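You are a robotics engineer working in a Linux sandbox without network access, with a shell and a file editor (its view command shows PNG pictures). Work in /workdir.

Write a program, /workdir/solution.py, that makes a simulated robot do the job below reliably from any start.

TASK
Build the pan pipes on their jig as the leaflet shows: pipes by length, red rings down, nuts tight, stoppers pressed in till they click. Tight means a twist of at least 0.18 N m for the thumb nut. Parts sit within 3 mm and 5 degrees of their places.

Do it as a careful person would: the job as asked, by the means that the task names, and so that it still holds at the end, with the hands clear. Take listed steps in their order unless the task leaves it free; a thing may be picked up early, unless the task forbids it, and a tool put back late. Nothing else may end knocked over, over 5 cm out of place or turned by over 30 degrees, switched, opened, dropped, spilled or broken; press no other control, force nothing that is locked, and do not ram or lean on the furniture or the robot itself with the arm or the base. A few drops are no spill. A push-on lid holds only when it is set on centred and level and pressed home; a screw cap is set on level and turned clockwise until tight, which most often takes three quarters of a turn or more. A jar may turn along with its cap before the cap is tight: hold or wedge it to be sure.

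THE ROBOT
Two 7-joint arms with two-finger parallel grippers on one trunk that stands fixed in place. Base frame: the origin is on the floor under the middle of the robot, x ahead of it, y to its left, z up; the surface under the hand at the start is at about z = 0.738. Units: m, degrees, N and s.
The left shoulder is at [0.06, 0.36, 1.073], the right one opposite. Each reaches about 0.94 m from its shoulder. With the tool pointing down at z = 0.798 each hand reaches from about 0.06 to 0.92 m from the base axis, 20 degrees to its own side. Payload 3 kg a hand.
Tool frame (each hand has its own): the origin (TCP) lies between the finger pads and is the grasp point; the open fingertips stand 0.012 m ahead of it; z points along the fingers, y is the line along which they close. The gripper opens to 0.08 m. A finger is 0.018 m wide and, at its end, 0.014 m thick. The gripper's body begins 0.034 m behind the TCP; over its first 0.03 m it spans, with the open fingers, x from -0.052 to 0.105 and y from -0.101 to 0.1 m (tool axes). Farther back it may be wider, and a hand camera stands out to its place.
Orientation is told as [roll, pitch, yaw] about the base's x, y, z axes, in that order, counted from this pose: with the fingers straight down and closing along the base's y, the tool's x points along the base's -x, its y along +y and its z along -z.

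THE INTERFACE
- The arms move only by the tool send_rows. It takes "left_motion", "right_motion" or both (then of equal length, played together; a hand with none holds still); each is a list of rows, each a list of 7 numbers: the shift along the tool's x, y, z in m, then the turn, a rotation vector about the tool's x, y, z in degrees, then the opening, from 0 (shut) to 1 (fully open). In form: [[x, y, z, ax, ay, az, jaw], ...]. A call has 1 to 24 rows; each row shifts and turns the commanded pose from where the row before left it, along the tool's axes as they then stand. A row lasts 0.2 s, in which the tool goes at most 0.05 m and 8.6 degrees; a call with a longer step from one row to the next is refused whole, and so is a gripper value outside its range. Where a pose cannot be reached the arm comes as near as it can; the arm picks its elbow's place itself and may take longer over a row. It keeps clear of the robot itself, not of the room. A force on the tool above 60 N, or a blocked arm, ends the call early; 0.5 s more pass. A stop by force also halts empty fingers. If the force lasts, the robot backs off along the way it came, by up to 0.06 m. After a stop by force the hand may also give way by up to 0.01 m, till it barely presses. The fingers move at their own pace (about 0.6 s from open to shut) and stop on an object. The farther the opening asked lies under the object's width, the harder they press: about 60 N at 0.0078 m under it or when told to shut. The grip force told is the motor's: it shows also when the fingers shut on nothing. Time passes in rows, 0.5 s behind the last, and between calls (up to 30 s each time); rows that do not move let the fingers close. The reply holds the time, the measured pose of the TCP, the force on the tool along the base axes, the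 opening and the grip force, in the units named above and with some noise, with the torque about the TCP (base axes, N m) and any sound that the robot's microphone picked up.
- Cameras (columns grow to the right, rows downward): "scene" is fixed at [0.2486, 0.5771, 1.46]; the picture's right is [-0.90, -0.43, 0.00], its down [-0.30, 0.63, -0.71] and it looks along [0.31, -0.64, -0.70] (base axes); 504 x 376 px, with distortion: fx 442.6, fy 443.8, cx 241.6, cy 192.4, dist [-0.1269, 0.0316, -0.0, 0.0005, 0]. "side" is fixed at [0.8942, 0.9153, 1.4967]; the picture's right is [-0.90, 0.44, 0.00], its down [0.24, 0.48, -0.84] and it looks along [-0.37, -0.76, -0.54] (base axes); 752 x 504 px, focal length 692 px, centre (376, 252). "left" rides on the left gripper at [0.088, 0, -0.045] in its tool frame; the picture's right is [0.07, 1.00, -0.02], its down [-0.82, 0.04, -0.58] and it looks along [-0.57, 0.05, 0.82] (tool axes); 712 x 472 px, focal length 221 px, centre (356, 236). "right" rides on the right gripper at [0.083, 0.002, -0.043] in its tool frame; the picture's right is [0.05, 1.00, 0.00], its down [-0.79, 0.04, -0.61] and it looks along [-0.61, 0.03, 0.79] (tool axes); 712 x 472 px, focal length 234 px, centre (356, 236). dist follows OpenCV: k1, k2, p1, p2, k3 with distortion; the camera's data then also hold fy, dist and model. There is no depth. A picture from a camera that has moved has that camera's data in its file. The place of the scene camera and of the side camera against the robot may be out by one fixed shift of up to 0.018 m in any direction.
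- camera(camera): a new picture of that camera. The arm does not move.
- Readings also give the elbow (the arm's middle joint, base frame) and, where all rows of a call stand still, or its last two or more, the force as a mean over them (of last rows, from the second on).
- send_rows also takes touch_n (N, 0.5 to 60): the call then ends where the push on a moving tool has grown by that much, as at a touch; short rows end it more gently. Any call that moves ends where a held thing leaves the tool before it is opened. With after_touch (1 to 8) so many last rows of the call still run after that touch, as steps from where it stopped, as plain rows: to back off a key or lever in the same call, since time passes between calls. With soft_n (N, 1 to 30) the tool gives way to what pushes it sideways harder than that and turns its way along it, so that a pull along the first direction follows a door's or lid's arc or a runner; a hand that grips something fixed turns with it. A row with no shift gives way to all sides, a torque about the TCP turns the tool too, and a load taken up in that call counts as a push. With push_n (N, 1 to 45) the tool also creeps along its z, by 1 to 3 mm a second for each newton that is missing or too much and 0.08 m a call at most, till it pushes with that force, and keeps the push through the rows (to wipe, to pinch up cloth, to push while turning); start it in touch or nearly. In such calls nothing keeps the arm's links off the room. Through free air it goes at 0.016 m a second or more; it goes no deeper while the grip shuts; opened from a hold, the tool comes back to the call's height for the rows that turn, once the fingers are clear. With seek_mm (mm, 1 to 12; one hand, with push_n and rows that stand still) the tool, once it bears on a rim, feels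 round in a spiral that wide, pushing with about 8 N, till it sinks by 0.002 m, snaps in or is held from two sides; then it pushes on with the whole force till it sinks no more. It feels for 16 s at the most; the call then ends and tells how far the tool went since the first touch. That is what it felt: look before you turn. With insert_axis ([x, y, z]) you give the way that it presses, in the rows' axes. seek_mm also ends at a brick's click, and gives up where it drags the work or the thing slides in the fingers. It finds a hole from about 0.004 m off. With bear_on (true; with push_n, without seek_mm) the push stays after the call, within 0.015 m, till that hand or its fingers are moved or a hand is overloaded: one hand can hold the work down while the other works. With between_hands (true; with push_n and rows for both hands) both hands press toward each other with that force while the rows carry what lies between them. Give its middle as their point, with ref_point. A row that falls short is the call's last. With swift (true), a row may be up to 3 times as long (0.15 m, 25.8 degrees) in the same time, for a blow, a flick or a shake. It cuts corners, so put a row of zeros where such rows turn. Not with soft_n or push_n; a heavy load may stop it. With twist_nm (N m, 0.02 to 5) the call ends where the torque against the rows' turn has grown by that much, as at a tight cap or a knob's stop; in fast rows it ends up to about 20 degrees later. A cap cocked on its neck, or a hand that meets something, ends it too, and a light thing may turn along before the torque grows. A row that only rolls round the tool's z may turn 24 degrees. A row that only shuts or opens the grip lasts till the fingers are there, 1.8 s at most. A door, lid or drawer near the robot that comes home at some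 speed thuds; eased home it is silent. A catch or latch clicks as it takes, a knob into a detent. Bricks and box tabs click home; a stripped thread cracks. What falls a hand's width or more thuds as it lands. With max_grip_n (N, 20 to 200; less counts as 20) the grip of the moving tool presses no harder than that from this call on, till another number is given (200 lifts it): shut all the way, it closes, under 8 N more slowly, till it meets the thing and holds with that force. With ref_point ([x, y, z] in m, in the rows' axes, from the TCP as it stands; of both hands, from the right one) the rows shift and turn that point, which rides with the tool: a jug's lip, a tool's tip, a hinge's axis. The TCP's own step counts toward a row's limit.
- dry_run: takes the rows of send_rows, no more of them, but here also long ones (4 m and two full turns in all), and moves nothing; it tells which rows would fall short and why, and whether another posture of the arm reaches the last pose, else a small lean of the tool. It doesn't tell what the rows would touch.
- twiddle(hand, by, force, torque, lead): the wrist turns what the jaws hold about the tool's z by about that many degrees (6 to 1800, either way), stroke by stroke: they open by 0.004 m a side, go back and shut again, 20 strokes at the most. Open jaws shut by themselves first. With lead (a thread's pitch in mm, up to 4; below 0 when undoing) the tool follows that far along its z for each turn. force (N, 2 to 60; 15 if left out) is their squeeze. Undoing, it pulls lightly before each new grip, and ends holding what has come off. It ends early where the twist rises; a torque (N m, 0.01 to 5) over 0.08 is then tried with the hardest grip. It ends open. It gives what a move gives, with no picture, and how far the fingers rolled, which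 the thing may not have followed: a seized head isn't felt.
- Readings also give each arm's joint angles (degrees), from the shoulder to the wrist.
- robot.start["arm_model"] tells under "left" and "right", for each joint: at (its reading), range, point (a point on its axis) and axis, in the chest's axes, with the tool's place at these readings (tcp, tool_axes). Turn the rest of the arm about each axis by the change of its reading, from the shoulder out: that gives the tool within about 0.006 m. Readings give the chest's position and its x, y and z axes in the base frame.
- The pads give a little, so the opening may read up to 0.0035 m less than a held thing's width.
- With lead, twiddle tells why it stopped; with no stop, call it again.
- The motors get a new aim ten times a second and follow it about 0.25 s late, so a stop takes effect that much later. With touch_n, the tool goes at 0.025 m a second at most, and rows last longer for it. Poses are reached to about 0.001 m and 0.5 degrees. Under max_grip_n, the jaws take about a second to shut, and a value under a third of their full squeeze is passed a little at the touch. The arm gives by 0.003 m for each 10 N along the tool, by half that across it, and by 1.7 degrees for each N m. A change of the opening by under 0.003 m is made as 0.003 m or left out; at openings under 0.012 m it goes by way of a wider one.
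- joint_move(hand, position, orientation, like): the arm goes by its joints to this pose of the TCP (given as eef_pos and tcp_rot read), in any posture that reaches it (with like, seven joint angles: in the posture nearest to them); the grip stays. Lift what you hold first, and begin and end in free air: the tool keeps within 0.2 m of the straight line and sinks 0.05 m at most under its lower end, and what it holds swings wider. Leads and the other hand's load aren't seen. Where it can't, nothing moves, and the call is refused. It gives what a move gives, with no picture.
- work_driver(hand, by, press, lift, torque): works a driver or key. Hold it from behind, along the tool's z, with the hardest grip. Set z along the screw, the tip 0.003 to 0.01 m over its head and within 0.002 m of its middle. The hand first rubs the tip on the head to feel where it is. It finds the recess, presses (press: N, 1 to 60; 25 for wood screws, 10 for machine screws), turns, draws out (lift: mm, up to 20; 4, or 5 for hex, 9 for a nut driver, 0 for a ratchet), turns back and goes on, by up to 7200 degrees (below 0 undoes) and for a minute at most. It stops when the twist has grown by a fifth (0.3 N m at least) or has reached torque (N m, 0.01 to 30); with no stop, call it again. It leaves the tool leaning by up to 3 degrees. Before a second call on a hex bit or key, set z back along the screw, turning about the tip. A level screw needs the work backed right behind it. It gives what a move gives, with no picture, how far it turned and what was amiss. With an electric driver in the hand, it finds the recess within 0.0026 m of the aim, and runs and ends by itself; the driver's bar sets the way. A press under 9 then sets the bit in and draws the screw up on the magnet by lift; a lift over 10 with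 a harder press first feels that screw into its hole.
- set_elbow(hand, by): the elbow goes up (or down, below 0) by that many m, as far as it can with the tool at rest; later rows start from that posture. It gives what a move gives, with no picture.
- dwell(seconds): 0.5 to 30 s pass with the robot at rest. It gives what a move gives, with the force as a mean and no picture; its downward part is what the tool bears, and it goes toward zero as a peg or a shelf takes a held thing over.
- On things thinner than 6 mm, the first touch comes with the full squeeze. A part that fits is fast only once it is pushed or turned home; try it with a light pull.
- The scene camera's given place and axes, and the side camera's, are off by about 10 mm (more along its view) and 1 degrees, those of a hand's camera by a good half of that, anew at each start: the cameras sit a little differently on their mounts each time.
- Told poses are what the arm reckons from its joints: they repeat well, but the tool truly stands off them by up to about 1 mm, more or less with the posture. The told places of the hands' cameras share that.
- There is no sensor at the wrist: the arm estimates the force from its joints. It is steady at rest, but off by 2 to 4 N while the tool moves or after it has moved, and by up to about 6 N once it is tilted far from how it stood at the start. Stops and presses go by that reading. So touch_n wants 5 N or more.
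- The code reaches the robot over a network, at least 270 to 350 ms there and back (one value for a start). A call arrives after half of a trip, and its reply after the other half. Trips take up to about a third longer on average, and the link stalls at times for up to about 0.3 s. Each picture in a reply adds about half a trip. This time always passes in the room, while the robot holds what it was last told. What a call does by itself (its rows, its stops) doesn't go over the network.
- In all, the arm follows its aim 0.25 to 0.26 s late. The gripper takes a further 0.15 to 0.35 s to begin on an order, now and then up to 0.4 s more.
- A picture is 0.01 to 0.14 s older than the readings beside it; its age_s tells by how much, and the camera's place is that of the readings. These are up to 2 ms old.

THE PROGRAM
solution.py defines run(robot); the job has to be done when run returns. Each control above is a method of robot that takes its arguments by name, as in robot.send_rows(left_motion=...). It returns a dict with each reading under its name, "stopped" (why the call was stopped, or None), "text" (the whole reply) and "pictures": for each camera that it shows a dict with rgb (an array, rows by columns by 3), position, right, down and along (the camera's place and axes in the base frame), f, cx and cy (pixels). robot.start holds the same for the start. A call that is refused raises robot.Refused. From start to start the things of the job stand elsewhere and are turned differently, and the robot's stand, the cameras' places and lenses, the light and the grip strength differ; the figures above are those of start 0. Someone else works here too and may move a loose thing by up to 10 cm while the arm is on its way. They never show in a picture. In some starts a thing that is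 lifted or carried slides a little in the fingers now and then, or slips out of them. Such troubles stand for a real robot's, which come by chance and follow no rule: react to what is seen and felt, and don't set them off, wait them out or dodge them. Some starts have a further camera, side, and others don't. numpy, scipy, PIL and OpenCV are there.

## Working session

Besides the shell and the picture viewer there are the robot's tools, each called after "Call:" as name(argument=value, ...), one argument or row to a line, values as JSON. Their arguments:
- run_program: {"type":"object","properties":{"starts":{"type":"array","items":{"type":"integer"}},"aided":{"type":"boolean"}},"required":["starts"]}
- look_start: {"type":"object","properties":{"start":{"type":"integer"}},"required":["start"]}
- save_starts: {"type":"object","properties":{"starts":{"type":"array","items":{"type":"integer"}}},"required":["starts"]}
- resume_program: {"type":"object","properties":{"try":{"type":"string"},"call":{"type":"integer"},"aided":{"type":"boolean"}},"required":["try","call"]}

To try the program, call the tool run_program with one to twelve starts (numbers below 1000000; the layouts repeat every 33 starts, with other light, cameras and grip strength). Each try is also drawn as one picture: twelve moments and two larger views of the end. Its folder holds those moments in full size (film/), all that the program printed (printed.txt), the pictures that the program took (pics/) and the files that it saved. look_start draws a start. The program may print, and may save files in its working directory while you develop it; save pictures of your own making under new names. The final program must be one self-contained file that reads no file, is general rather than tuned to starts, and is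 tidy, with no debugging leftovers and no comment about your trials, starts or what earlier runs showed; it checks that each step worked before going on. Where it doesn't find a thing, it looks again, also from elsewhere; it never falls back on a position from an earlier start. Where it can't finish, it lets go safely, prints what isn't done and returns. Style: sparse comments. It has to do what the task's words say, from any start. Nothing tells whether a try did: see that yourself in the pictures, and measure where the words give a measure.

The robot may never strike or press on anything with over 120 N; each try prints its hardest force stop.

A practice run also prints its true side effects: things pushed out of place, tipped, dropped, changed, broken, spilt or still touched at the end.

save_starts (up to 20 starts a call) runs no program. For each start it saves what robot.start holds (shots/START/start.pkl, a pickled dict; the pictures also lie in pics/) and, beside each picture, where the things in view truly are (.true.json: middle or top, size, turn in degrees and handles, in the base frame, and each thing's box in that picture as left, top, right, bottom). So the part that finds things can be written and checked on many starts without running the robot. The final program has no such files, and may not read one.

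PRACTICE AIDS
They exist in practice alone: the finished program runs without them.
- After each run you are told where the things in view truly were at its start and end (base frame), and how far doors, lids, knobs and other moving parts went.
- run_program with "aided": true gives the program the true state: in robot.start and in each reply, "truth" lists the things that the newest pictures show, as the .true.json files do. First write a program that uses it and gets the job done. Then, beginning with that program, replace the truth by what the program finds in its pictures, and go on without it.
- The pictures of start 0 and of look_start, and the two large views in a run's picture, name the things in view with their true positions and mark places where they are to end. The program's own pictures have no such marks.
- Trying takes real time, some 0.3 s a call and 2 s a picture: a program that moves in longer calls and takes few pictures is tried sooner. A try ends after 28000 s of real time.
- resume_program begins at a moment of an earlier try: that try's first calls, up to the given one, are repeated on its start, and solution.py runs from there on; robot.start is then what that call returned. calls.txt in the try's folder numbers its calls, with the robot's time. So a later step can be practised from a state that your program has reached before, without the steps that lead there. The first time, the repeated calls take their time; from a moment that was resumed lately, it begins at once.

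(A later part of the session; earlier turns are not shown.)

```bash
cd /workdir; cat src/c_bench* src/d_arm*
```

```text
def family(kind):
    return 'pipe' if kind in PIPES else kind.split()[-1]


def stance(thing):
    """1 if it stands, 0 if it lies, -1 if it stands on its head."""
    return round(thing.T[2, 2] * .8)


def leans(thing):
    return thing.radius > 30 and abs(thing.T[2, 2]) < .985


def doubt_of(thing, shift):
    if family(thing.kind) == 'band':
        return shift, shift, 2, 4 * shift, 1, shift / 3
    if not stance(thing):
        return shift, shift, 0, 0, 0, shift * 110 / thing.height
    return shift, shift, 0, 0, 0, 0


class Bench:
    """What is known of the work. The tray's x runs to the robot's left and its y toward the robot."""
    SURE = {'band': .36, 'nut': .52, 'pipe': .38, 'stopper': .33, 'jig': .3}
    CLEAR = 1.35

    def __init__(self, rings):
        self.rings, self.scale, self.mat = rings, rings.scale, rings.T[2, 3]
        self.fixed = [rings, self.make('pegs', rings.T)]
        self.jig = self.make('jig', rings.T @ pose([0, -102.4 * self.scale, 0]))
        self.built, self.loose, self.held = [self.jig], [], []

    def make(self, kind, T):
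        return Thing(kind, T, self.scale)

    @property
    def things(self):
        return self.fixed + self.built + self.loose

    @property
    def missing(self):
        kinds = [thing.kind for thing in self.things + self.held]
        return [kind for kind, count in KIT.items() if kinds.count(kind) < count]

    def ground(self, point):
        x, y, _ = self.rings.local(point)
        return self.mat - 10 * (abs(x) > 400 or not -200 < y < 115)

    def covers(self, point):
        x, y, _ = self.rings.local(point)
        return abs(x) < 500 and -245 < y < 175

    def bears(self, foot):
        under, over = np.min([thing.distance(foot + np.outer((0, 4), UP)) for thing in [self.rings, *self.built[:3]]], 0)
        return over > 1 and under < 1.5 or abs(foot[2] - self.ground(foot)) < 1 and self.jig.distance(foot[None])[0] > 7

    def spots(self, view, uv, height):
        """Where a point may be that is seen at uv and lies that high over the table, the mat or a part of the work."""
        points = [view.on_level(uv, self.mat + (level + height) * self.scale) for level in LEVELS]
        return [point for point in points if self.bears(point - UP * height * self.scale)]

    def laid(self, kind, point, at, yaw=0., pitch=0.):
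        return self.make(kind, pose(point, yaw + heading(self.rings.T[:3, 0]), pitch) @ pose(-UP * at * self.scale))

    def discs(self, view, height, *rims):
        return view.discs(self.rings.T @ pose(UP * height * self.scale), (510, 270), *rims)

    def best_views(self, thing, views):
        traces = sorted((Trace([thing], view, self.things) for view in views), key=lambda trace: -trace.weight.sum())
        return [trace.view for trace in traces if trace.share > .4][:3]

    def evidence(self, thing, views, level=0):
        return sum(Trace([thing], view, self.things).evidence(level) for view in views)

    def variants(self, thing):
        """What looks like the thing in part: a pipe of another length, a band that lies some holes farther on."""
        shifts = HOLES_X[:7] - HOLES_X[3] if family(thing.kind) == 'band' else [0]
        return [self.make(kind, thing.T @ pose([shift * self.scale, 0, 0]))
                for kind in KIT if family(kind) == family(thing.kind) for shift in shifts]

    def best_variant(self, thing, views):
        fit([thing], views, doubt_of(thing, 3), self.things)
        thing = max(self.variants(thing), key=lambda variant: self.evidence(variant, views))
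        return -self.evidence(thing, views), [thing]

    def guess_bands(self, view, views):
        for T in find_rows(*self.discs(view, 17, (8.95 * self.scale, 0, -1)), HOLES_X * self.scale, 3):
            band = self.make('plain band', T @ pose(-UP * BAND_THICK))
            if self.is_free(band) and (best := self.best_views(band, views)):
                yield self.best_variant(band, best)

    def guess_nuts(self, view, views):
        for level in (0, POCKET_FLOOR, BAND_TOP)[:len(views)]:
            for point in find_discs(*self.discs(view, level + NUT_HEIGHT, (12 * self.scale, 1, 1), (2.7, 0, -1)), .35, 14):
                spots = self.spots(view, view.project(point), NUT_HEIGHT)
                yield norm(view.eye - point), [self.laid('nut', spot, NUT_HEIGHT) for spot in spots if abs(spot - point)[2] < 18]

    def guess_stoppers(self, view, _):
        for uv in find_blobs(view, view.levels[0][1][..., GREEN], self.mat, 7, .25, 60):
            yield norm(view.eye - view.on_level(uv, self.mat)), self.readings('stopper', view, uv)

    def readings(self, kind, view, uv):
        bulk, *stances = STANCES[kind]
        return [self.laid(kind, spot, bulk, yaw, tilt) for height, tilt in stances
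                for spot in self.spots(view, uv, height) for yaw in range(0, 360, 30 if tilt % 180 else 360)]

    def guess_pipes(self, view, views):
        """Mouths under which this view and another one show cane."""
        for kind, level in itertools.product(set(PIPES) & set(self.missing), (0, POCKET_FLOOR, BAND_TOP)[:len(self.built)]):
            for point in find_discs(*self.discs(view, level + PIPES[kind], (6.1 * self.scale, 0, -1)), .65, 30):
                for spot in self.spots(view, view.project(point), PIPES[kind]):
                    pipe = self.laid(kind, spot, PIPES[kind])
                    axis = pipe.world(np.linspace(12, PIPES[kind] - 4, 8)[:, None] * UP)
                    if (abs(spot - point)[2] < 18 and view.shows_wood(axis) and sum(other.shows_wood(axis) for other in views) > 1
                            and self.is_free(pipe) and self.evidence(pipe, [view]) > 3
                            and len(best := self.best_views(pipe, views)) > 1 and self.evidence(pipe, best) > 8):
                        yield self.best_variant(pipe, best)

    def is_free(self, thing):
        """Whether the thing has room; it may have knocked small loose things away, and a pipe may stand in the bands."""
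        core, margins = thing.solids[:, :3], {('pipe', 'pipe'): 6.5}
        if thing.kind in PIPES and leans(thing):
            core = np.linspace(8, thing.height - 8, 12)[:, None] * UP
        else:
            margins['pipe', 'band'] = -np.inf
        others = [other for other in self.loose if other.radius > 30 or thing.radius < 30]
        for other in self.built + others + [self.rings] * (thing.kind == 'nut'):
            if (norm(other.middle - thing.middle) < other.radius + thing.radius
                    and min(*other.distance(thing.world(core)), *thing.distance(other.middle[None]))
                    < margins.get((family(thing.kind), family(other.kind)), 2)):
                return False
        return self.covers(thing.middle) and thing.cloud()[:, 2].min() > self.ground(thing.middle) - 10

    def best_reading(self, rivals, views):
        rivals = sorted(rivals, key=lambda thing: self.evidence(thing, views, 1))
        rivals = {*rivals[-4:], *{stance(thing): thing for thing in rivals}.values()}
        scores = {thing: fit([thing], views, doubt_of(thing, 2), self.things) for thing in rivals}
        best = max(rivals, key=lambda thing: self.evidence(thing, views))
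        return scores[best] / self.SURE[family(best.kind)], best

    def add(self, thing):
        if thing.kind in self.missing and self.is_free(thing):
            self.loose.append(thing)

    def adopt(self, guesses, views, least):
        """Takes the best reading of each guess: the clear ones in their rank's order first, then the faint ones."""
        found = []
        for _, rivals in sorted(guesses, key=lambda guess: guess[0]):
            rivals = list(filter(self.is_free, rivals)) if {t.kind for t in rivals} & set(self.missing) else []
            if rivals and (best := self.best_views(rivals[0], views)):
                found.append(self.best_reading(rivals, best))
                if found[-1][0] > self.CLEAR:
                    self.add(found[-1][1])
        for clearness, thing in sorted(found, key=lambda pair: -pair[0]):
            if clearness > least:
                self.add(thing)

    def search(self, views, hasty=False):
        """Looks for what is missing in the views; if hasty, only for what the last one shows clearly."""
        for name, guess in (('pipe', self.guess_pipes), ('band', self.guess_bands), ('stopper', self.guess_stoppers),
                            ('nut', self.guess_nuts)):
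            if name in map(family, self.missing):
                self.adopt((place for view in views[-hasty:] for place in guess(view, views)), views, self.CLEAR if hasty else 1)

    def fallen_bands(self, kind, views):
        """Breeds poses in which all views show a band's colours, and fits those to the edges that match them best."""
        marks = [(x, y, 6, 0) for x in (*spaced(9) * 145, 141, -141) for y in (11, -11)]
        marks = np.array(marks + [(x, 0, z, 1) for x in (POST_X, -POST_X) for z in range(18, 45, 5) if kind == 'post band'])
        random, tints = np.random.default_rng(len(views)), [view.tints(self.things) for view in views]
        for middle in (-200, 0, 200):
            genes = random.normal((middle, -30, 20, 0, 0, 0), (90, 90, 20, 14, 3, 60), (30000, 6))
            for spread in np.geomspace(5, 1, 9):
                turns = Rotation.from_euler('ZYX', genes[:, 3:], degrees=True).as_matrix()
                points = self.rings.world(genes[:, None, :3] + (marks[:, :3] - 6 * UP) @ turns.transpose(0, 2, 1))
                scores = sum(sample(blur(tint, spread * .7), view.project(points)) for view, tint in zip(views, tints))
                scores = scores[:, range(len(marks)), marks[:, 3].astype(int)].sum(1) * (points[..., 2].min(1) > self.mat - 10)
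                best = genes[np.argsort(-scores)[:200]]
                genes = random.normal(np.repeat(best, 20, 0), spread * np.array([3, 1, 1.5, .5, .5, 4]))
            bands = [self.make(kind, pose(self.rings.world(gene[:3]), gene[3] + heading(self.rings.T[:3, 0]), gene[4], gene[5] + roll)
                               @ pose(-6 * UP))
                     for gene in best[:8] for roll in ((0, 12, -12) if kind == 'post band' else range(0, 360, 15))]
            for band in sorted(bands, key=lambda band: -self.evidence(band, views, 1))[:4]:
                fit([band], views, (3, 2, 3, 8, 2, 1), self.things, pose(band.world(6 * UP), heading(band.T[:3, 0])), 3)
                yield band

    def red_spots(self, views):
        """Points in free space that look red in two views or more, each with a view that shows it."""
        found, images = [], [blur(view.redness, 1.5) for view in views]
        for view in views:
            for uv in find_blobs(view, view.redness, self.mat, 3, .03, 25):
                points = np.array([view.on_level(uv, self.mat + z) for z in range(-4, 96, 2)])
                red = np.abs([sample(image, other.project(points)) for other, image in zip(views, images)])
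                i = np.sqrt(red).sum(0).argmax()
                if (self.covers(points[i]) and (red[:, i] > .015).sum() > 1 and all(norm(point - points[i]) > 6 for point, _ in found)
                        and all(thing.distance(points[[i]])[0] > 4 for thing in self.things)):
                    found.append((points[i], view))
        return found

    def fallen_pipes(self, kind, views):
        ways = [(yaw, pitch) for pitch in range(6, 127, 6) for yaw in np.arange(0, 360, 3 / np.sin(np.radians(pitch)))]
        axis = np.linspace(15, PIPES[kind] - 5, 8)[:, None] * UP
        for point, view in self.red_spots(views):
            pipes = [self.laid(kind, point, 5.3, *way) for way in ways]
            pipes = [pipe for pipe in pipes if view.shows_wood(pipe.world(axis)) and self.is_free(pipe)]
            pipes = sorted(pipes, key=lambda pipe: -self.evidence(pipe, [view], 1))[:30]
            best = self.best_views(pipes[0], views) if pipes else []
            for pipe in sorted(pipes, key=lambda pipe: -self.evidence(pipe, best, 1))[:4 * (len(best) > 1)]:
                fit([pipe], best, (4, 3, 3, 2, 4, 0), self.things, pipe.T @ pose(UP * pipe.height / 2), 3)
                pipe.T = pose(pipe.T[:3, 3], heading(pipe.T[:3, 2]), np.degrees(np.arccos(pipe.T[2, 2])))
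                ring, *cane = sample(blur(view.redness, 1.5), view.project([point, *pipe.world(axis)]))
                if ring > 3 * np.median(cane):
                    yield pipe

    def search_fallen(self, views):
        """Looks for missing bands, pipes and nuts in any pose."""
        for view in views if 'nut' in self.missing else ():
            blobs = find_blobs(view, view.tints(self.things)[..., 1], self.mat, 8, .55, 4)
            self.adopt([(0, self.readings('nut', view, uv)) for uv in blobs], views, 1.1)
        for kind in self.missing:
            if guess := {'band': self.fallen_bands, 'pipe': self.fallen_pipes}.get(family(kind)):
                things = [t for thing in guess(kind, views) for t in self.variants(thing) if t.kind in self.missing and self.is_free(t)]
                self.adopt([(0, sorted(things, key=lambda thing: -self.evidence(thing, views))[:1])], views, 1.1)

    def check(self, view, kinds):
        """Follows the loose things that the view shows well. Forgets and returns those that are gone."""
        gone = []
        for thing in [thing for thing in self.loose if thing.kind in kinds]:
            sight = view.eye - thing.middle
            if not 100 < norm(sight) < 380 or unit(sight)[2] < .7 or Trace([thing], view, self.things).share < .55:
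                continue
            self.loose.remove(thing)
            seen = max((t for t in self.variants(thing) if t.kind == thing.kind), key=lambda t: self.evidence(t, [view], 1))
            clearness, seen = self.best_reading([seen, self.make(thing.kind, thing.T)][:1 + apart(seen.T, thing.T, 1, 1)], [view])
            if thing.kind in STANCES and norm(sight) < 220:
                rivals = self.readings(thing.kind, view, view.project(seen.world(UP * STANCES[thing.kind][0])))
                clearness, seen = self.best_reading([seen] + rivals, [view])
            thing.T = seen.T
            (self.loose if clearness > .85 else gone).append(thing)
        return gone

    def move_work(self, motion):
        for thing in self.built:
            thing.T = motion @ thing.T

    def follow_work(self, views):
        """Fits the upper band on the jig, or else the jig, and moves the rest of the work with it."""
        mark = self.built[:3][-1]
        seen = self.make(mark.kind, mark.T)
        score = fit([seen], views, (1.5, 1.5, .7 * (mark is not self.jig), 0, 0, .5), set(self.things) - {mark}, rounds=3)
        if score > self.SURE[family(mark.kind)]:
            self.move_work(seen.T @ inv(mark.T))
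            return True
        return False

    def follow_top(self, thing, x, views):
        """Measures the top of a post or of a pipe in the jig; the holes of the upper band leave both some play."""
        radius, mouths = (PIPE_RADIUS, thing.holes) if thing.kind in PIPES else (2.8, [])
        top = Thing(thing.kind, thing.T, self.scale, (np.array([rod(x, 0, radius, (thing.height - 25, thing.height))]), mouths))
        spread = 1.2, 1.2, .7 * (thing.kind in PIPES), 0, 0, 0
        if fit([top], views, spread, set(self.things) - {thing}, rounds=3) > self.SURE['jig']:
            thing.T = top.T

    def follow_tip(self, pipe, view, pivot):
        """Tilts a held pipe about the pivot so that its red ring lies where the view shows it, if it does."""
        facing = np.radians(heading(pipe.local(view.eye)))
        ring = around(facing + 1.3 * spaced(15)) * PIPE_RADIUS + 5.3 * UP
        ring = ring[view.shows(pipe.world(ring), self.things)]
        if len(ring) < 10:
            return False
        shifts = np.array(list(itertools.product(np.arange(-12, 12, .2), np.arange(-6, 6, .2), [0])))
        scores = sample(view.redness, view.project(pipe.world(ring + shifts[:, None]))).mean(1)
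        if scores.max() > .04:
            old, new = unit(pipe.world([5.3 * UP, 5.3 * UP + shifts[scores.argmax()]]) - pivot)
            pipe.T = twist([*pivot, *np.degrees(np.cross(old, new))]) @ pose(-pivot) @ pipe.T
        return True

    def is_seated(self, thing, view):
        """False only if the view shows the thing's place, but not the thing."""
        seen, others = self.make(thing.kind, thing.T), set(self.things) - {thing}
        score = fit([seen], [view], (1.2, 1.2, 1.5, 0, 0, 0), others)
        return (score > .75 * self.SURE[family(thing.kind)] and norm(seen.middle - thing.middle) < 6
                or Trace([thing], view, others).share < .25)

    def find_work(self, view):
        """Searches the view for a jig that has been moved."""
        trace, shifts = Trace([self.jig], view, self.things, self.jig.T), range(-120, 121, 8)
        steps = np.array([(x, y, 0, 0, 0, yaw, 0) for x in shifts for y in shifts for yaw in range(-24, 25, 3)])
        trials = [self.make('jig', self.jig.T @ twist(step)) for step in steps[np.argsort(-trace.match(steps, 2))[:12]]]
        score, best = max(((fit([jig], [view], (5, 5, 0, 0, 0, 2)), jig) for jig in trials), key=lambda pair: pair[0])
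        if score > self.SURE['jig']:
            self.move_work(best.T @ inv(self.jig.T))
        return score > self.SURE['jig']
DOWNWARD = np.diag([-1., 1., -1., 1.])


class Trouble(Exception):
    """A step did not go as planned."""


class Slip(Trouble):
    """The load has left the fingers."""


class NoWay(Trouble):
    """There is no free way to a pose; nothing has moved."""


def tool(at, yaw=0., pitch=0., roll=0.):
    """Tool pose; at yaw 0 the camera is on the robot's side, and a positive pitch raises it."""
    return pose(at, yaw, pitch, roll) @ DOWNWARD


def angles(T):
    return Rotation.from_matrix((T @ DOWNWARD)[:3, :3]).as_euler('ZYX', degrees=True)


def shifted(T, shift):
    return pose(shift) @ T


def lifted(T, height):
    """The tool pose that much higher; fingers that close aslant go along their pads."""
    way = UP - T[:3, 1] * T[2, 1] * (abs(T[2, 1]) > .1)
    return shifted(T, way * height / way[2])


def at_level(T, z):
    return shifted(T, UP * (z - T[2, 3]))


def between(a, b, step=45., turn=8.2, long_way=False):
    """Evenly spaced tool poses from a (left out) to b."""
    start, change = angles(a), wrap(angles(b) - angles(a))
    change[0] -= long_way * np.copysign(360, change[0])
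    shift = b[:3, 3] - a[:3, 3]
    n = int(max(norm(shift) / step, np.hypot(np.abs(change[::2]).sum(), change[1]) / turn)) + 1
    return [tool(a[:3, 3] + shift * i / n, *(start + change * i / n)) for i in range(1, n + 1)]


def through(*poses):
    return [T for a, b in zip(poses, poses[1:]) for T in between(a, b)]


def parking(rings, arm):
    return tool([335, max(450 * arm.sign, rings.T[1, 3] - 510), rings.T[2, 3] + 360])


def rows_for(poses, opening):
    steps = inv(poses[:-1]) @ poses[1:]
    turns = Rotation.from_matrix(steps[:, :3, :3]).as_rotvec(degrees=True)
    return np.c_[steps[:, :3, 3] / 1000, turns, [min(opening / 80, 1)] * len(steps)].round(7).tolist()


class Arm:
    def __init__(self, robot, side):
        self.robot, self.side, self.sign = robot, side, 1 if side == 'left' else -1
        self.shoulder = np.array([60., 360. * self.sign, 1073.])
        self.camera, self.reply = Camera(), robot.start
        self.aim, self.opening = self.T, self.gap
        self.load, self.grasp, self.snapped = None, None, False

    def read(self, name):
        return np.array(self.reply[f'{self.side}_{name}'], float)

    @property
    def T(self):
        return tool(self.read('eef_pos') * 1000, *self.read('tcp_rot')[::-1])

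    @property
    def gap(self):
        return float(self.read('finger_gap')) * 1000

    def posture(self, poses):
        """For each tool pose, with the elbow up: how far it is inside the arm's limits, the wrist and its hinge."""
        poses = np.reshape(poses, (-1, 4, 4))
        x, z = poses[:, :3, 0], poses[:, :3, 2]
        flange = poses[:, :3, 3] - 207 * z - self.shoulder
        forearm = unit(unit(flange * [1, 1, 0]) - UP)
        for _ in range(7):
            offset = unit(forearm - z * (forearm * z).sum(1, keepdims=True))
            wrist = flange - 88 * offset
            span, out = norm(wrist, axis=1), unit(wrist * [1, 1, 0])
            bend = np.arccos(np.clip((span ** 2 + 392.8 ** 2 - 326.6 ** 2) / (2 * 392.8 * span), -1, 1))
            rise = np.maximum(np.arcsin(wrist[:, 2] / span) - bend - np.radians(12.1), -1.5)[:, None]
            forearm = out * np.cos(rise) + UP * np.sin(rise)
        hinge = unit(np.cross(forearm, z))
        fifth = np.degrees(np.arccos(np.clip((hinge * np.cross(UP, out)).sum(1), -1, 1)))
        sixth = np.degrees(np.arccos(np.clip((forearm * z).sum(1), -1, 1)))
        seventh = heading([-(offset * x).sum(1), (np.cross(offset, x) * z).sum(1)])
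        slack = np.min([(709 - span) / 2, (span - 165) / 5, 105 - fifth, 145 - sixth,
                        154 - np.abs(wrap(seventh + 45 * self.sign))], 0)
        return slack, wrist + self.shoulder, hinge

    def within_reach(self, T):
        """The pose, drawn toward the shoulder as far as the arm's length needs."""
        while norm(self.posture(T)[1] - self.shoulder) > 695:
            T = shifted(T, unit((self.shoulder - T[:3, 3]) * [1, 1, 0]) * 4)
        return T

    def raised(self, T, level):
        """The pose, raised toward that level as far as the arm reaches."""
        poses = [at_level(T, z) for z in np.arange(level, T[2, 3], -10)] + [T]
        return next((high for high, slack in zip(poses, self.posture(poses)[0]) if slack > -1), T)

    def manages(self, poses):
        marks = [self.aim, *poses[::-(len(poses) // 24 + 1)][::-1]]
        return 'fall short' not in self.robot.dry_run(**{f'{self.side}_motion': rows_for(marks, self.opening)})['text']

    @property
    def twisted(self):
        return abs(self.read('joint angles')[2]) > 45

    def fold(self, goal):
        """Goes by the joints to a pose beside the shoulder, ending with the elbow up."""
        self.reply = self.robot.joint_move(hand=self.side, position=(goal[:3, 3] / 1000).tolist(),
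                                           orientation=angles(goal)[::-1].tolist(), like=[-18, -50, 0, 156, 0, 75, -18])
        self.aim = goal
        if self.reply['stopped']:
            raise Trouble(f'the {self.side} arm was stopped: {self.reply["stopped"]}')

    def retreat(self, poses):
        """Follows the poses; an elbow that has swung out is raised on the way."""
        stride = 8 if self.twisted else len(poses)
        for i in range(0, len(poses), stride):
            self.follow(poses[i:i + stride])
            if self.twisted:
                self.reply = self.robot.set_elbow(hand=self.side, by=.2)

    def send(self, poses, opening=None, rest=0, **options):
        """Runs through the poses, a row each, and tells whether the call was stopped."""
        self.opening = self.opening if opening is None else opening
        poses = [self.aim, *poses]
        poses += poses[-1:] * rest
        rows = rows_for(poses, self.opening)
        self.aim = poses[-1]
        for i in range(0, len(rows), 24):
            self.reply = self.robot.send_rows(**{f'{self.side}_motion': rows[i:i + 24]}, **options)
            self.snapped |= any(sound in str(self.reply.get('heard')) for sound in ('snap', 'click'))
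            if self.reply['stopped'] or i + 24 < len(rows) and apart(poses[i + 24], self.T, 15, 8):
                self.aim = self.T
                break
        if self.load:
            self.load.T = self.T @ self.grasp
            if self.gap < 5 or 'left the tool' in str(self.reply['stopped']):
                raise Slip(f'the {self.load.kind} slipped out of the fingers')
        return bool(self.reply['stopped'])

    def follow(self, poses, opening=None, rest=1, tolerance=25.):
        if self.send(poses, opening, rest):
            raise Trouble(f'the {self.side} arm was stopped: {self.reply["stopped"]}')
        if apart(self.aim, self.T, 3, 2):
            self.aim = self.T
        if apart(poses[-1], self.T, tolerance, tolerance / 2):
            raise Trouble(f'the {self.side} arm fell short')

    def move(self, goal, step=45., opening=None, rest=1):
        self.follow(between(self.aim, goal, step), opening, rest)

    def settle(self, goal):
        """Comes down on a near goal and aims off by what the joints' friction leaves."""
        above = shifted(goal, 3 * UP)
        self.follow(between(self.aim, above, 10) + between(above, goal, 1.6), tolerance=5)
        self.send([shifted(self.aim @ inv(self.T) @ goal, -1.2 * UP)])

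    def rise(self, height):
        self.move(lifted(self.aim, height), 8, rest=0)

    def descend(self, goal, beyond=0., forces=(6, 8)):
        """Goes down to the goal's level, or that far beyond, unless it touches something; tells how far above it ends."""
        for force in forces:
            depth, marks = self.height_over(goal) + beyond, [0.]
            while marks[-1] < depth:
                marks.append(min(marks[-1] + (4 if 5 < marks[-1] < depth - 10 else 1.4), depth))
            touched = self.send([lifted(self.aim, -mark) for mark in marks[1:]], touch_n=force)
            if not touched or self.height_over(goal) < 2:
                break
        return self.height_over(goal)

    def height_over(self, goal):
        return self.T[2, 3] - goal[2, 3]

    def rub(self, radius):
        """Presses lightly and circles, so that a load that rests on the rim of its seat drops in."""
        low, shares = shifted(self.aim, -3 * UP), np.linspace(0, 1, 45)
        spiral = around(shares * 7 * np.pi) * radius * np.minimum(.3 + shares, 1)[:, None]
        self.send([shifted(low, shift) @ pose(yaw=.5 * np.sin(share * 4 * np.pi)) for shift, share in zip(spiral, shares)]
                  + [low], rest=1)
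        self.aim = self.T

    def push(self, floor):
        """Presses ever harder until something snaps or the tool sinks under the floor, and tells the level that it reached."""
        start = self.T
        for force in (15, 25, 35, 45):
            self.send([shifted(self.aim, (start - self.T)[:3, 3] * [1, 1, 0])], rest=5, push_n=force)
            if self.snapped or self.T[2, 3] < floor:
                break
        else:
            self.send([shifted(self.aim, -3.5 * UP)], rest=3)
        level = self.T[2, 3]
        self.send(between(self.aim, shifted(self.aim, 50 * UP), 8), rest=1)
        self.aim = self.T
        return level

    def roll(self, angle, step, **options):
        """Turns the tool clockwise about its own z and tells whether it was stopped."""
        count = int(abs(angle) / step) + 1
        return self.send([self.aim @ pose(yaw=angle * (i + 1) / count) for i in range(count)], **options)

    def wrench(self, angle):
        """Turns what stands between the open fingers with a hard grip, and tells the torque that ends as they open again."""
        opening = self.opening
        self.jaws(0, max_grip_n=55)
        self.roll(angle, 3.1, rest=1)
        held = self.read('ft_torque')[2]
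        self.jaws(opening)
        return held - self.read('ft_torque')[2]

    def jaws(self, opening, rest=0, **options):
        self.send([], opening, rest + 1, **options)

    def look(self):
        picture = self.robot.camera(camera=self.side)['pictures'][self.side]
        return View(picture, self.camera, hand_thing(self.T, self.gap))
```

```bash
cd /workdir; cat src/e_plan*
```

```text
# hold: the tool's pose on the thing; builds: whether the thing can be built in when it is held so.
Style = namedtuple('Style', 'cost hold width builds')
Move = namedtuple('Move', 'cost arm thing hold width opening goal rest')
ALL_ROUND = np.array([pose(yaw=yaw) for yaw in range(0, 360, 15)])


@lru_cache
def styles(kind, scale, standing):
    """The ways to take a thing in that stance, best first."""
    name, top, found = family(kind), Thing(kind, np.eye(4)).height * scale, []
    if name == 'band':
        for x, z in itertools.product(range(-135, 136, 5), (8, 10.5, 13.6, 17)):
            found.append(Style(abs(x) / 8 + z / 2 - 4, tool([x, 0, z]), 28.6 * scale, abs(x) < 50))
        slants = (15, 4), (15, 7.7), (15, 10.5), (30, 4), (30, 7), (45, 4), (60, 14), (75, 17), (90, 10.5), (90, 15), (90, 20)
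        for x, yaw, (roll, z) in itertools.product(range(-105, 106, 15), (0, 180), slants):
            width = BAND_THICK if roll > 45 else around(np.radians(roll)) @ (28.6, BAND_THICK, 0)
            hold = pose(UP * BAND_THICK / 2, roll=-roll) @ tool([x, 0, z], yaw)
            found.append(Style(abs(x) / 8 + roll % 90 / 3 + z / 3, hold, width * scale, False))
        if kind == 'post band':
            tips = np.array([(x, 0, POST_TOP) for x in (POST_X, -POST_X)]) * scale
            found = [style for style in found if hand_thing(style.hold, style.width).distance(tips).min() > 1]
            found += [Style(10, tool([x, -pitch / 12, 29], -90, pitch), 11.5, False) for x in tips[:, 0] for pitch in (0, -20, -39, -54)]
    elif name == 'nut' and standing > 0:
        for x, pitch in itertools.product((0, 6.5, -6.5), (0, -20, -33)):
            found.append(Style(2 * abs(x) - pitch, tool([x, 0, 14.3 - pitch / 14], 0, pitch), 24.6 * scale, x == pitch == 0))
    elif name == 'nut' and standing < 0:
        found.append(Style(0, pose(UP * top, pitch=180) @ tool([3, 0, 16], 0, -28), 24.6 * scale, False))
    elif name == 'nut':
        for z, pitch in (15.7, -45), (8, -90):
            found.append(Style(0, tool([-4.5, 0, z], 0, pitch), 24.6 * scale, pitch > -90))
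    elif name == 'pipe' and standing:
        for (pitch, cost), depth in itertools.product(((0, 0), (-18, 2), (35, 8), (-35, 12)), (15, 5)):
            found.append(Style(cost + 5 - depth / 3, tool([0, 0, top - depth], 0, pitch), 16.8 * scale, True))
    elif name == 'pipe':
        for depth in (14, 22):
            found.append(Style(0, tool([-8, 0, top - depth], 0, -45), 16.8 * scale, False))
        for z, yaw, pitch in itertools.product(np.linspace(5, top - 5, 9), (0, 180), (0, -20, 19, 28, 40)):
            hold = pose(pitch=-90) @ tool([z, 0, 5.6 + min(abs(pitch) / 9, 3)], yaw, pitch)
            found.append(Style(abs(z / top - .5) * 20 + abs(pitch) / 5, hold, 16.8 * scale, False))
    elif standing > 0:
        for pitch in (0, -15, -28, -33, -41):
            found.append(Style(-pitch / 2, tool([0, 0, 10.2 * scale + 13.4 - pitch / 9], 0, pitch), 16.6 * scale, True))
    elif standing < 0:
        for pitch in (-20, -28, -35):
            hold = pose(pitch=180) @ tool([0, 0, 16 - STOPPER_HEIGHT * scale], 0, pitch)
            found.append(Style(-pitch - 20, hold, 16.6 * scale, False))
    else:
        for pitch in (-48, -43):
            found.append(Style(0, tool([-8, 0, SHANK * scale + 9], 0, pitch), 16.6 * scale, True))
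        for yaw, x, z, pitch in itertools.product(range(0, 360, 15), (0, -3, 3, -6, 6), (5.2, 14.4), (0, -12, -23, -35)):
            level = pose(pitch=-93) @ pose([14 * scale, 0, 0], yaw)
            across = apply(inv(level), surface_points(kind) * scale)[:, 1]
            cost = abs(x) + (z - 5.2) * (3 + 2 * (yaw % 180 != 90)) - pitch / 5 + abs(wrap(2 * yaw)) / 60 + abs(wrap(4 * yaw)) / 25
            hold = level @ tool([x, (across.max() + across.min()) / 2, z - pitch / 9], 0, pitch)
            found.append(Style(cost, hold, np.ptp(across) + 1.2, False))
    return sorted(found, key=lambda style: style.cost)


def landings(thing, rest):
    """Poses in which the thing can be let go so that it comes to lie in the rest pose, best first."""
    if family(thing.kind) == 'band':
        rolls = (0, 15, -15, 58, -58)[:5 if thing.kind == 'plain band' else 3]
        return [rest @ pose([0, roll / 8 - 14.3 * np.sign(roll), 0], roll=roll) @ pose([0, 14.3 * np.sign(roll), 0])
                for roll in rolls]
    if stance(thing) < 0:
        lift, tilt = (4, 10) if thing.kind == 'nut' else (8.5, 22)
        rest = rest @ pose([-lift, 0, 6], pitch=tilt) @ pose(-6 * UP)
    return [rest] if thing.kind in PIPES else [rest, shifted(rest, 14 * UP)]


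def within(columns, lows, highs, margin):
    """The points, given and returned as columns, that lie in or near one of the boxes."""
    inside = (columns > np.array(lows)[..., None] - margin) & (columns < np.array(highs)[..., None] + margin)
    return columns.compress(inside.all(1).any(0), 1)


def cheapest(options):
    return min(filter(None, options), key=lambda option: option[0], default=None)


class Room:
    """The obstacles for one arm, as points."""

    def __init__(self, bench, arm, parked, ignore=()):
        self.bench, self.arm, self.laden = bench, arm, arm.load and arm.load not in ignore
        self.things = tuple(thing for thing in bench.things if thing not in [*ignore, arm.load])
        clouds = [thing.cloud((1.8 if thing in bench.loose else 1.3) if thing.kind in PIPES and stance(thing) else 1)
                  for thing in self.things]
        edge = [(x, y, 0) for x in range(-400, 401, 6) for y in (113, 107, 101, 95, 80, 60)]
        other_arm = parked[:3, 3] + list(itertools.product(range(-245, 116, 45), range(-140, 141, 40), range(-270, 361, 45)))
        self.points = np.vstack(clouds + [bench.rings.world(edge), other_arm])
        heights = range(0, 241, 20)
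        self.bounds = bench.rings.world([(x, -258 - z / 2 * (abs(x) < 200), z) for x in range(-480, 481, 20) for z in heights]
                                        + [(x, y, z) for x in (480, -480) for y in range(-255, 150, 20) for z in heights])

    def gaps(self, poses, opening, points):
        """For each pose in turn, how far the hand, its load and the wrist stay from the points, up to 20."""
        bodies = [hand_thing(np.eye(4), opening)]
        if self.laden:
            bodies.append(Thing(self.arm.load.kind, self.arm.grasp, self.arm.load.scale))
        columns = points.T.copy()
        for T, _, wrist, hinge in zip(poses, *self.arm.posture(poses)):
            offsets = within(columns, [wrist], [wrist], 150).T - wrist
            found = [norm(offsets - np.outer(np.clip(offsets @ hinge, -70, 70), hinge), axis=1) - 60, [20]]
            for body in bodies:
                low, high = body.extents(T)
                near = within(within(columns, [low.min(0)], [high.max(0)], 20), low, high, 20)
                found.append(body.distance(apply(inv(T), near.T)))
            yield np.concatenate(found).min()

    def costs(self, poses, opening):
        """How tight each pose is for the hand and the arm; infinite where it cannot be taken."""
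        hand, slack = hand_thing(np.eye(4), opening), self.arm.posture(poses)[0]
        lows = np.array([hand.extents(T)[0][:, 2] for T in poses])
        fair = (slack > 0) & (lows[:, 0] > self.bench.mat + 2) & (lows.min(1) > [self.bench.ground(T[:3, 3]) - 1 for T in poses])
        costs = np.full(len(poses), np.inf)
        if fair.any():
            gaps, bounds = (np.array(list(self.gaps(poses[fair], opening, p))) for p in (self.points, self.bounds))
            raised = self.arm.posture(shifted(poses[fair], 90 * UP))[0]
            reach = norm(poses[fair, :2, 3] - self.arm.shoulder[:2], axis=1)
            costs[fair] = (np.where(gaps > .3, 20 / (1 + np.abs(gaps)), np.inf) + 2 * np.maximum(10 - bounds, 0)
                           + 30 / (2 + slack[fair]) + np.maximum(2 - raised, 0) + np.maximum(300 - reach, 0) / 2)
        return costs

    def route(self, goal, opening, margin, bend, long_way, rises):
        """Up, across and down, by the first of the rises that the obstacles and the arm allow."""
        start, arm = self.arm.aim, self.arm
        side = unit(np.cross(UP, goal[:3, 3] - start[:3, 3] + [1e-3, 0, 0]))
        at_start, at_goal = self.gaps([start, goal], opening, self.points)
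        least_slack = min(0, *arm.posture([start, goal])[0]) - 3
        for rise in rises:
            a, b = (arm.raised(T, max(start[2, 3], goal[2, 3]) + rise) for T in (start, goal))
            across = [a] + between(a, b, (12 if self.laden else 30) / (1 + bool(bend)), 4 if bend else 8.2, long_way)
            across = [shifted(T, side * bend * np.sin(share)) for T, share in zip(across, np.linspace(0, np.pi, len(across)))]
            places = np.array(across)[:, :3, 3]
            needs = np.minimum(margin, at_goal - 1 + .3 * norm(places - b[:3, 3], axis=1))
            if margin < 8:
                needs = np.minimum(needs, at_start - 1 + .2 * norm(places - a[:3, 3], axis=1))
            if (arm.posture(across)[0].min() > least_slack and norm(np.diff(places, axis=0), axis=1).max() < 49
                    and all(gap > need for gap, need in zip(self.gaps(across, opening, self.points), needs))):
                up = between(start, a, 30) + [a] if apart(start, a, 1, 1) else []
                down = [b] + between(b, goal, 25) if apart(goal, b, 1, 1) else [goal]
                return up + across[1:-1] + between(across[-2], b, 12) + down

    def way_to(self, goal, opening):
        """The widest and straightest route; of the first few, one that the arm manages from its present posture."""
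        shapes = list(itertools.product((15, 8, 4), (0, 70, -70, 140, -140), (False, True), (range(0, 261, 20), range(-180, 0, 30))))
        if self.laden and family(self.arm.load.kind) == 'band':
            shapes = list(itertools.product([6], (0, 40, -40), [False], [(0, 12)])) + shapes
        tried = []
        for route in itertools.islice(filter(None, (self.route(goal, opening, *shape) for shape in shapes)), 7):
            if self.arm.manages(route):
                return route
            tried.append(route)
        if not tried:
            raise NoWay(f'no free way for the {self.arm.side} arm')
        return tried[0]


class Planner:
    def __init__(self, bench, arms):
        self.bench, self.arms = bench, arms
        self.random, self.whim, self.chosen = np.random.default_rng(0), 0., {}

    def partner(self, arm):
        return next(other for other in self.arms if other is not arm)

    def room(self, arm, *ignore):
        return Room(self.bench, arm, parking(self.bench.rings, self.partner(arm)), ignore)

    def choose(self, room, poses, opening, stride=np.inf):
        """The cheapest of the poses that point down, with its cost; after a failure the choice varies."""
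        poses = poses[poses[:, 2, 2] < -.6]
        if not len(poses):
            return None
        turns = np.abs(wrap(heading(poses[:, :2, 1].T) - heading(room.arm.aim[:3, 1])))
        costs = (room.costs(poses, opening) + turns / 90 + np.abs(poses[:, 2, :2]) @ (3, 12)
                 + norm(poses[:, :3, 3] - room.arm.aim[:3, 3], axis=1) / stride + self.whim * self.random.random(len(poses)))
        return (costs.min(), poses[costs.argmin()]) if np.isfinite(costs.min()) else None

    def recall(self, room, thing, poses, opening):
        """The choice among grips on the thing, made once for a plan; only on a long one may the fingers close aslant."""
        key = room.arm, room.things, poses.tobytes(), opening
        if key not in self.chosen:
            self.chosen[key] = self.choose(room, poses[np.abs(poses[:, 2, 1]) < (.7 if thing.radius > 30 else .06)], opening)
        return self.chosen[key]

    def sweep(self, arm, at, *ignore):
        """The yaw from which the hand can turn farthest clockwise about that point, and how far."""
        room, yaws = self.room(arm, *self.bench.built, *ignore), np.arange(0, 360, 10)
        poses = np.array([tool(at, yaw) for yaw in yaws])
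        free = (arm.posture(poses)[0] > 0) & (np.array(list(room.gaps(poses, 34, room.points))) > 3)
        runs = [np.argmin([*np.roll(free[::-1], i + 1), False]) * 10 - 10 for i in range(len(yaws))]
        stroke = min(max(runs) // 30 * 30, 210)
        return yaws[np.argmax(runs)] - (max(runs) - stroke) / 2, stroke

    def picks(self, room, thing, holds, width):
        for extra, cost in ((3.5, 8), (6, 3), (12, 0)):
            best = self.recall(room, thing, thing.T @ holds, width + extra)
            if not best:
                return
            yield best[0] + cost, best[1], width + extra

    def carry(self, things, target, building, ignore=()):
        """The best way for one arm to take one of the things to the target pose."""
        best = None
        for thing, arm in itertools.product(things, self.arms):
            room = self.room(arm, thing, *ignore)
            turns = ALL_ROUND[::12] if family(thing.kind) == 'band' else ALL_ROUND
            for style in styles(thing.kind, thing.scale, 0 if leans(thing) and not building else stance(thing)):
                if best and best.cost < style.cost + 4:
                    break
                holds = turns @ style.hold
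                pick = (style.builds or not building) and cheapest(self.picks(room, thing, holds, style.width))
                if building and family(thing.kind) in ('pipe', 'stopper'):  # from the left, the longer pipes would hide it
                    holds = holds[holds[:, 1, 1] > -.8]
                goal = pick and self.recall(room, thing, target @ holds, style.width + 5)
                if goal and building and thing.kind == 'nut' and stance(thing):
                    yaw, stroke = self.sweep(arm, goal[1][:3, 3], thing, *ignore)
                    goal = stroke >= 60 and (900 / stroke, tool(goal[1][:3, 3], yaw))
                if goal:
                    cost = style.cost + pick[0] + goal[0] + self.whim * self.random.random()
                    move = Move(cost, arm, thing, inv(thing.T) @ pick[1], style.width, pick[2], goal[1],
                                None if building else target)
                    best = cheapest([best, move])
        return best

    def rests(self, thing, flat, ignore=()):
        """Copies of the thing on free spots of the mat or the battens, lying on its side or standing."""
        bench, band = self.bench, family(thing.kind) == 'band'
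        if band:
            poses = [pose([x, y - 6 * flat, 7.6 + 14.3 * flat], roll=-90 * flat)
                     for y in (75, 80, 70) for x in (0, -60, 60, -165, 165)]
        else:
            spots = list(itertools.product((280, -280, 350, -350), () if flat else (-110, 10)))
            spots += itertools.product((0, -110, 110, -165, 165, -220, 220), (45, 65))
            z, tilt = STANCES[thing.kind][1] if thing.kind in STANCES else (8, 90)
            poses = [pose([x, y, z + .1], yaw, tilt) @ pose(-UP * thing.height / 2) if flat else pose([x, y, 0])
                     for x, y in spots for yaw in range(0, 360, 30 if flat else 360)]
        others = np.vstack([other.cloud() for other in set(bench.things) - set(ignore) if other is not thing or thing.radius < 30])
        others = others[others[:, 2] > bench.mat + 9 * band]
        rests = [bench.make(thing.kind, bench.rings.T @ T) for T in poses]
        gaps = [rest.distance(others[norm(others - rest.middle, axis=1) < rest.radius + 20]).min(initial=20) for rest in rests]
        return [rest for rest, gap in zip(rests, gaps) if gap > (5 if band else 16)]

    def detour(self, things, seat, ignore, limit):
        """A move that puts one of the things, which all lie alike, down where building it in costs less than the limit."""
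        thing = things[0]
        onward = [move for rest in self.rests(thing, thing.kind in STANCES and stance(thing) < 1, ignore)
                  if (move := self.carry([rest], seat, True, [thing, *ignore]))]
        onward = [move.thing.T for move in sorted(onward, key=lambda move: move.cost) if move.cost < limit]
        if move := self.transfer(things, onward[:12], ignore):
            return move
        for rest in self.rests(thing, True, ignore) if leans(thing) else ():
            if (move := self.carry(things, rest.T, False, ignore)) and self.transfer([rest], onward[:3], [thing, *ignore]):
                return move

    def transfer(self, things, rests, ignore):
        for targets in zip(*(landings(things[0], rest) for rest in rests)):
            for target, rest in zip(targets, rests):
                if move := self.carry(things, target, False, ignore):
                    return move._replace(rest=rest)

    def best_move(self, things, seat, ignore):
        best = self.carry(things, seat, True, ignore)
        for _, alike in itertools.groupby(sorted(things, key=stance), stance):
            if not best or best.cost > 30:
                best = cheapest([best, self.detour(list(alike), seat, ignore, best.cost - 5 if best else np.inf)])
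        return best

    def clearing(self, things, seat, ignore):
        """A move that takes another loose thing out of the way to the things or their seat."""
        def nearness(other):
            return norm((np.array([seat[:3, 3]] + [thing.middle for thing in things]) - other.middle)[:, :2], axis=1).min()

        others = sorted((other for other in self.bench.loose if other not in things and nearness(other) < 220), key=nearness)
        if not self.best_move(things, seat, [*ignore, *others]):
            return None
        for other in others[::-1]:
            if self.best_move(things, seat, {*ignore, *others} - {other}):
                others.remove(other)
        for other in others:
            rests = self.rests(other, stance(other) < 1)
            if move := self.transfer([other], [rest.T for rest in rests if nearness(rest) > max(150, nearness(other) + 30)], []):
                return move

    def strokes(self, thing, seat):
        """Strokes of the shut fingers, against its end or on top of it, that slide a long thing out past the jig's end."""
        jig = self.bench.jig
        ends = jig.local(thing.world(np.outer((0, thing.height), UP) if thing.kind in PIPES else [(145, 0, 8), (-145, 0, 8)]))
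        for tail, lead in (ends, ends[::-1]):
            way, out = np.diag(np.sign([lead[0] - tail[0], tail[1], 0]))[:2]
            length = 200 - lead @ way
            if length < 15 or abs(unit(lead - tail)[2]) > .6:
                continue
            rest = self.bench.make(thing.kind, shifted(thing.T, jig.T[:3, :3] @ way * length))
            risk = length / 10 + 3 * max((lead - tail) @ out, 0) + 40 * (not self.best_move([rest], seat, [thing]))
            for arm, pitch, aside, (ahead, up, stroke, cost), guided in itertools.product(
                    self.arms, (0, -9, -16), (0, 6), ((-24, 8.5, length + 9, 0), (15, 20, 50, 30)), (True, False)):
                start = tail + ahead * way + aside * out + up * UP
                end = start + stroke * way - 1.5 * UP + guided * out * min(58 - start @ out, 0) * min(stroke / 150, 1)
                yaw = heading(jig.T[:3, :3] @ -out)
                poses = np.array([tool(at, yaw, pitch) for at in jig.world(np.linspace(start, end, 8))])
                small = [other for other in self.bench.loose if other.radius < 30]
                cost += risk - 10 * guided + self.room(arm, thing).costs(poses[:1], 0)[0] + self.whim * self.random.random()
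                if np.isfinite(cost) and np.isfinite(cost := cost + self.room(arm, thing, *small).costs(poses, 0).max()):
                    yield Move(cost, arm, thing, inv(thing.T) @ poses[0], 0, 0, poses[-1], rest.T)

    def plan(self, kind, seat, *ignore):
        self.chosen.clear()
        things = [thing for thing in self.bench.loose if thing.kind == kind]
        return (self.best_move(things, seat, ignore) or self.clearing(things, seat, ignore)
                or cheapest(move for thing in things if thing.radius > 30 for move in self.strokes(thing, seat)))
```

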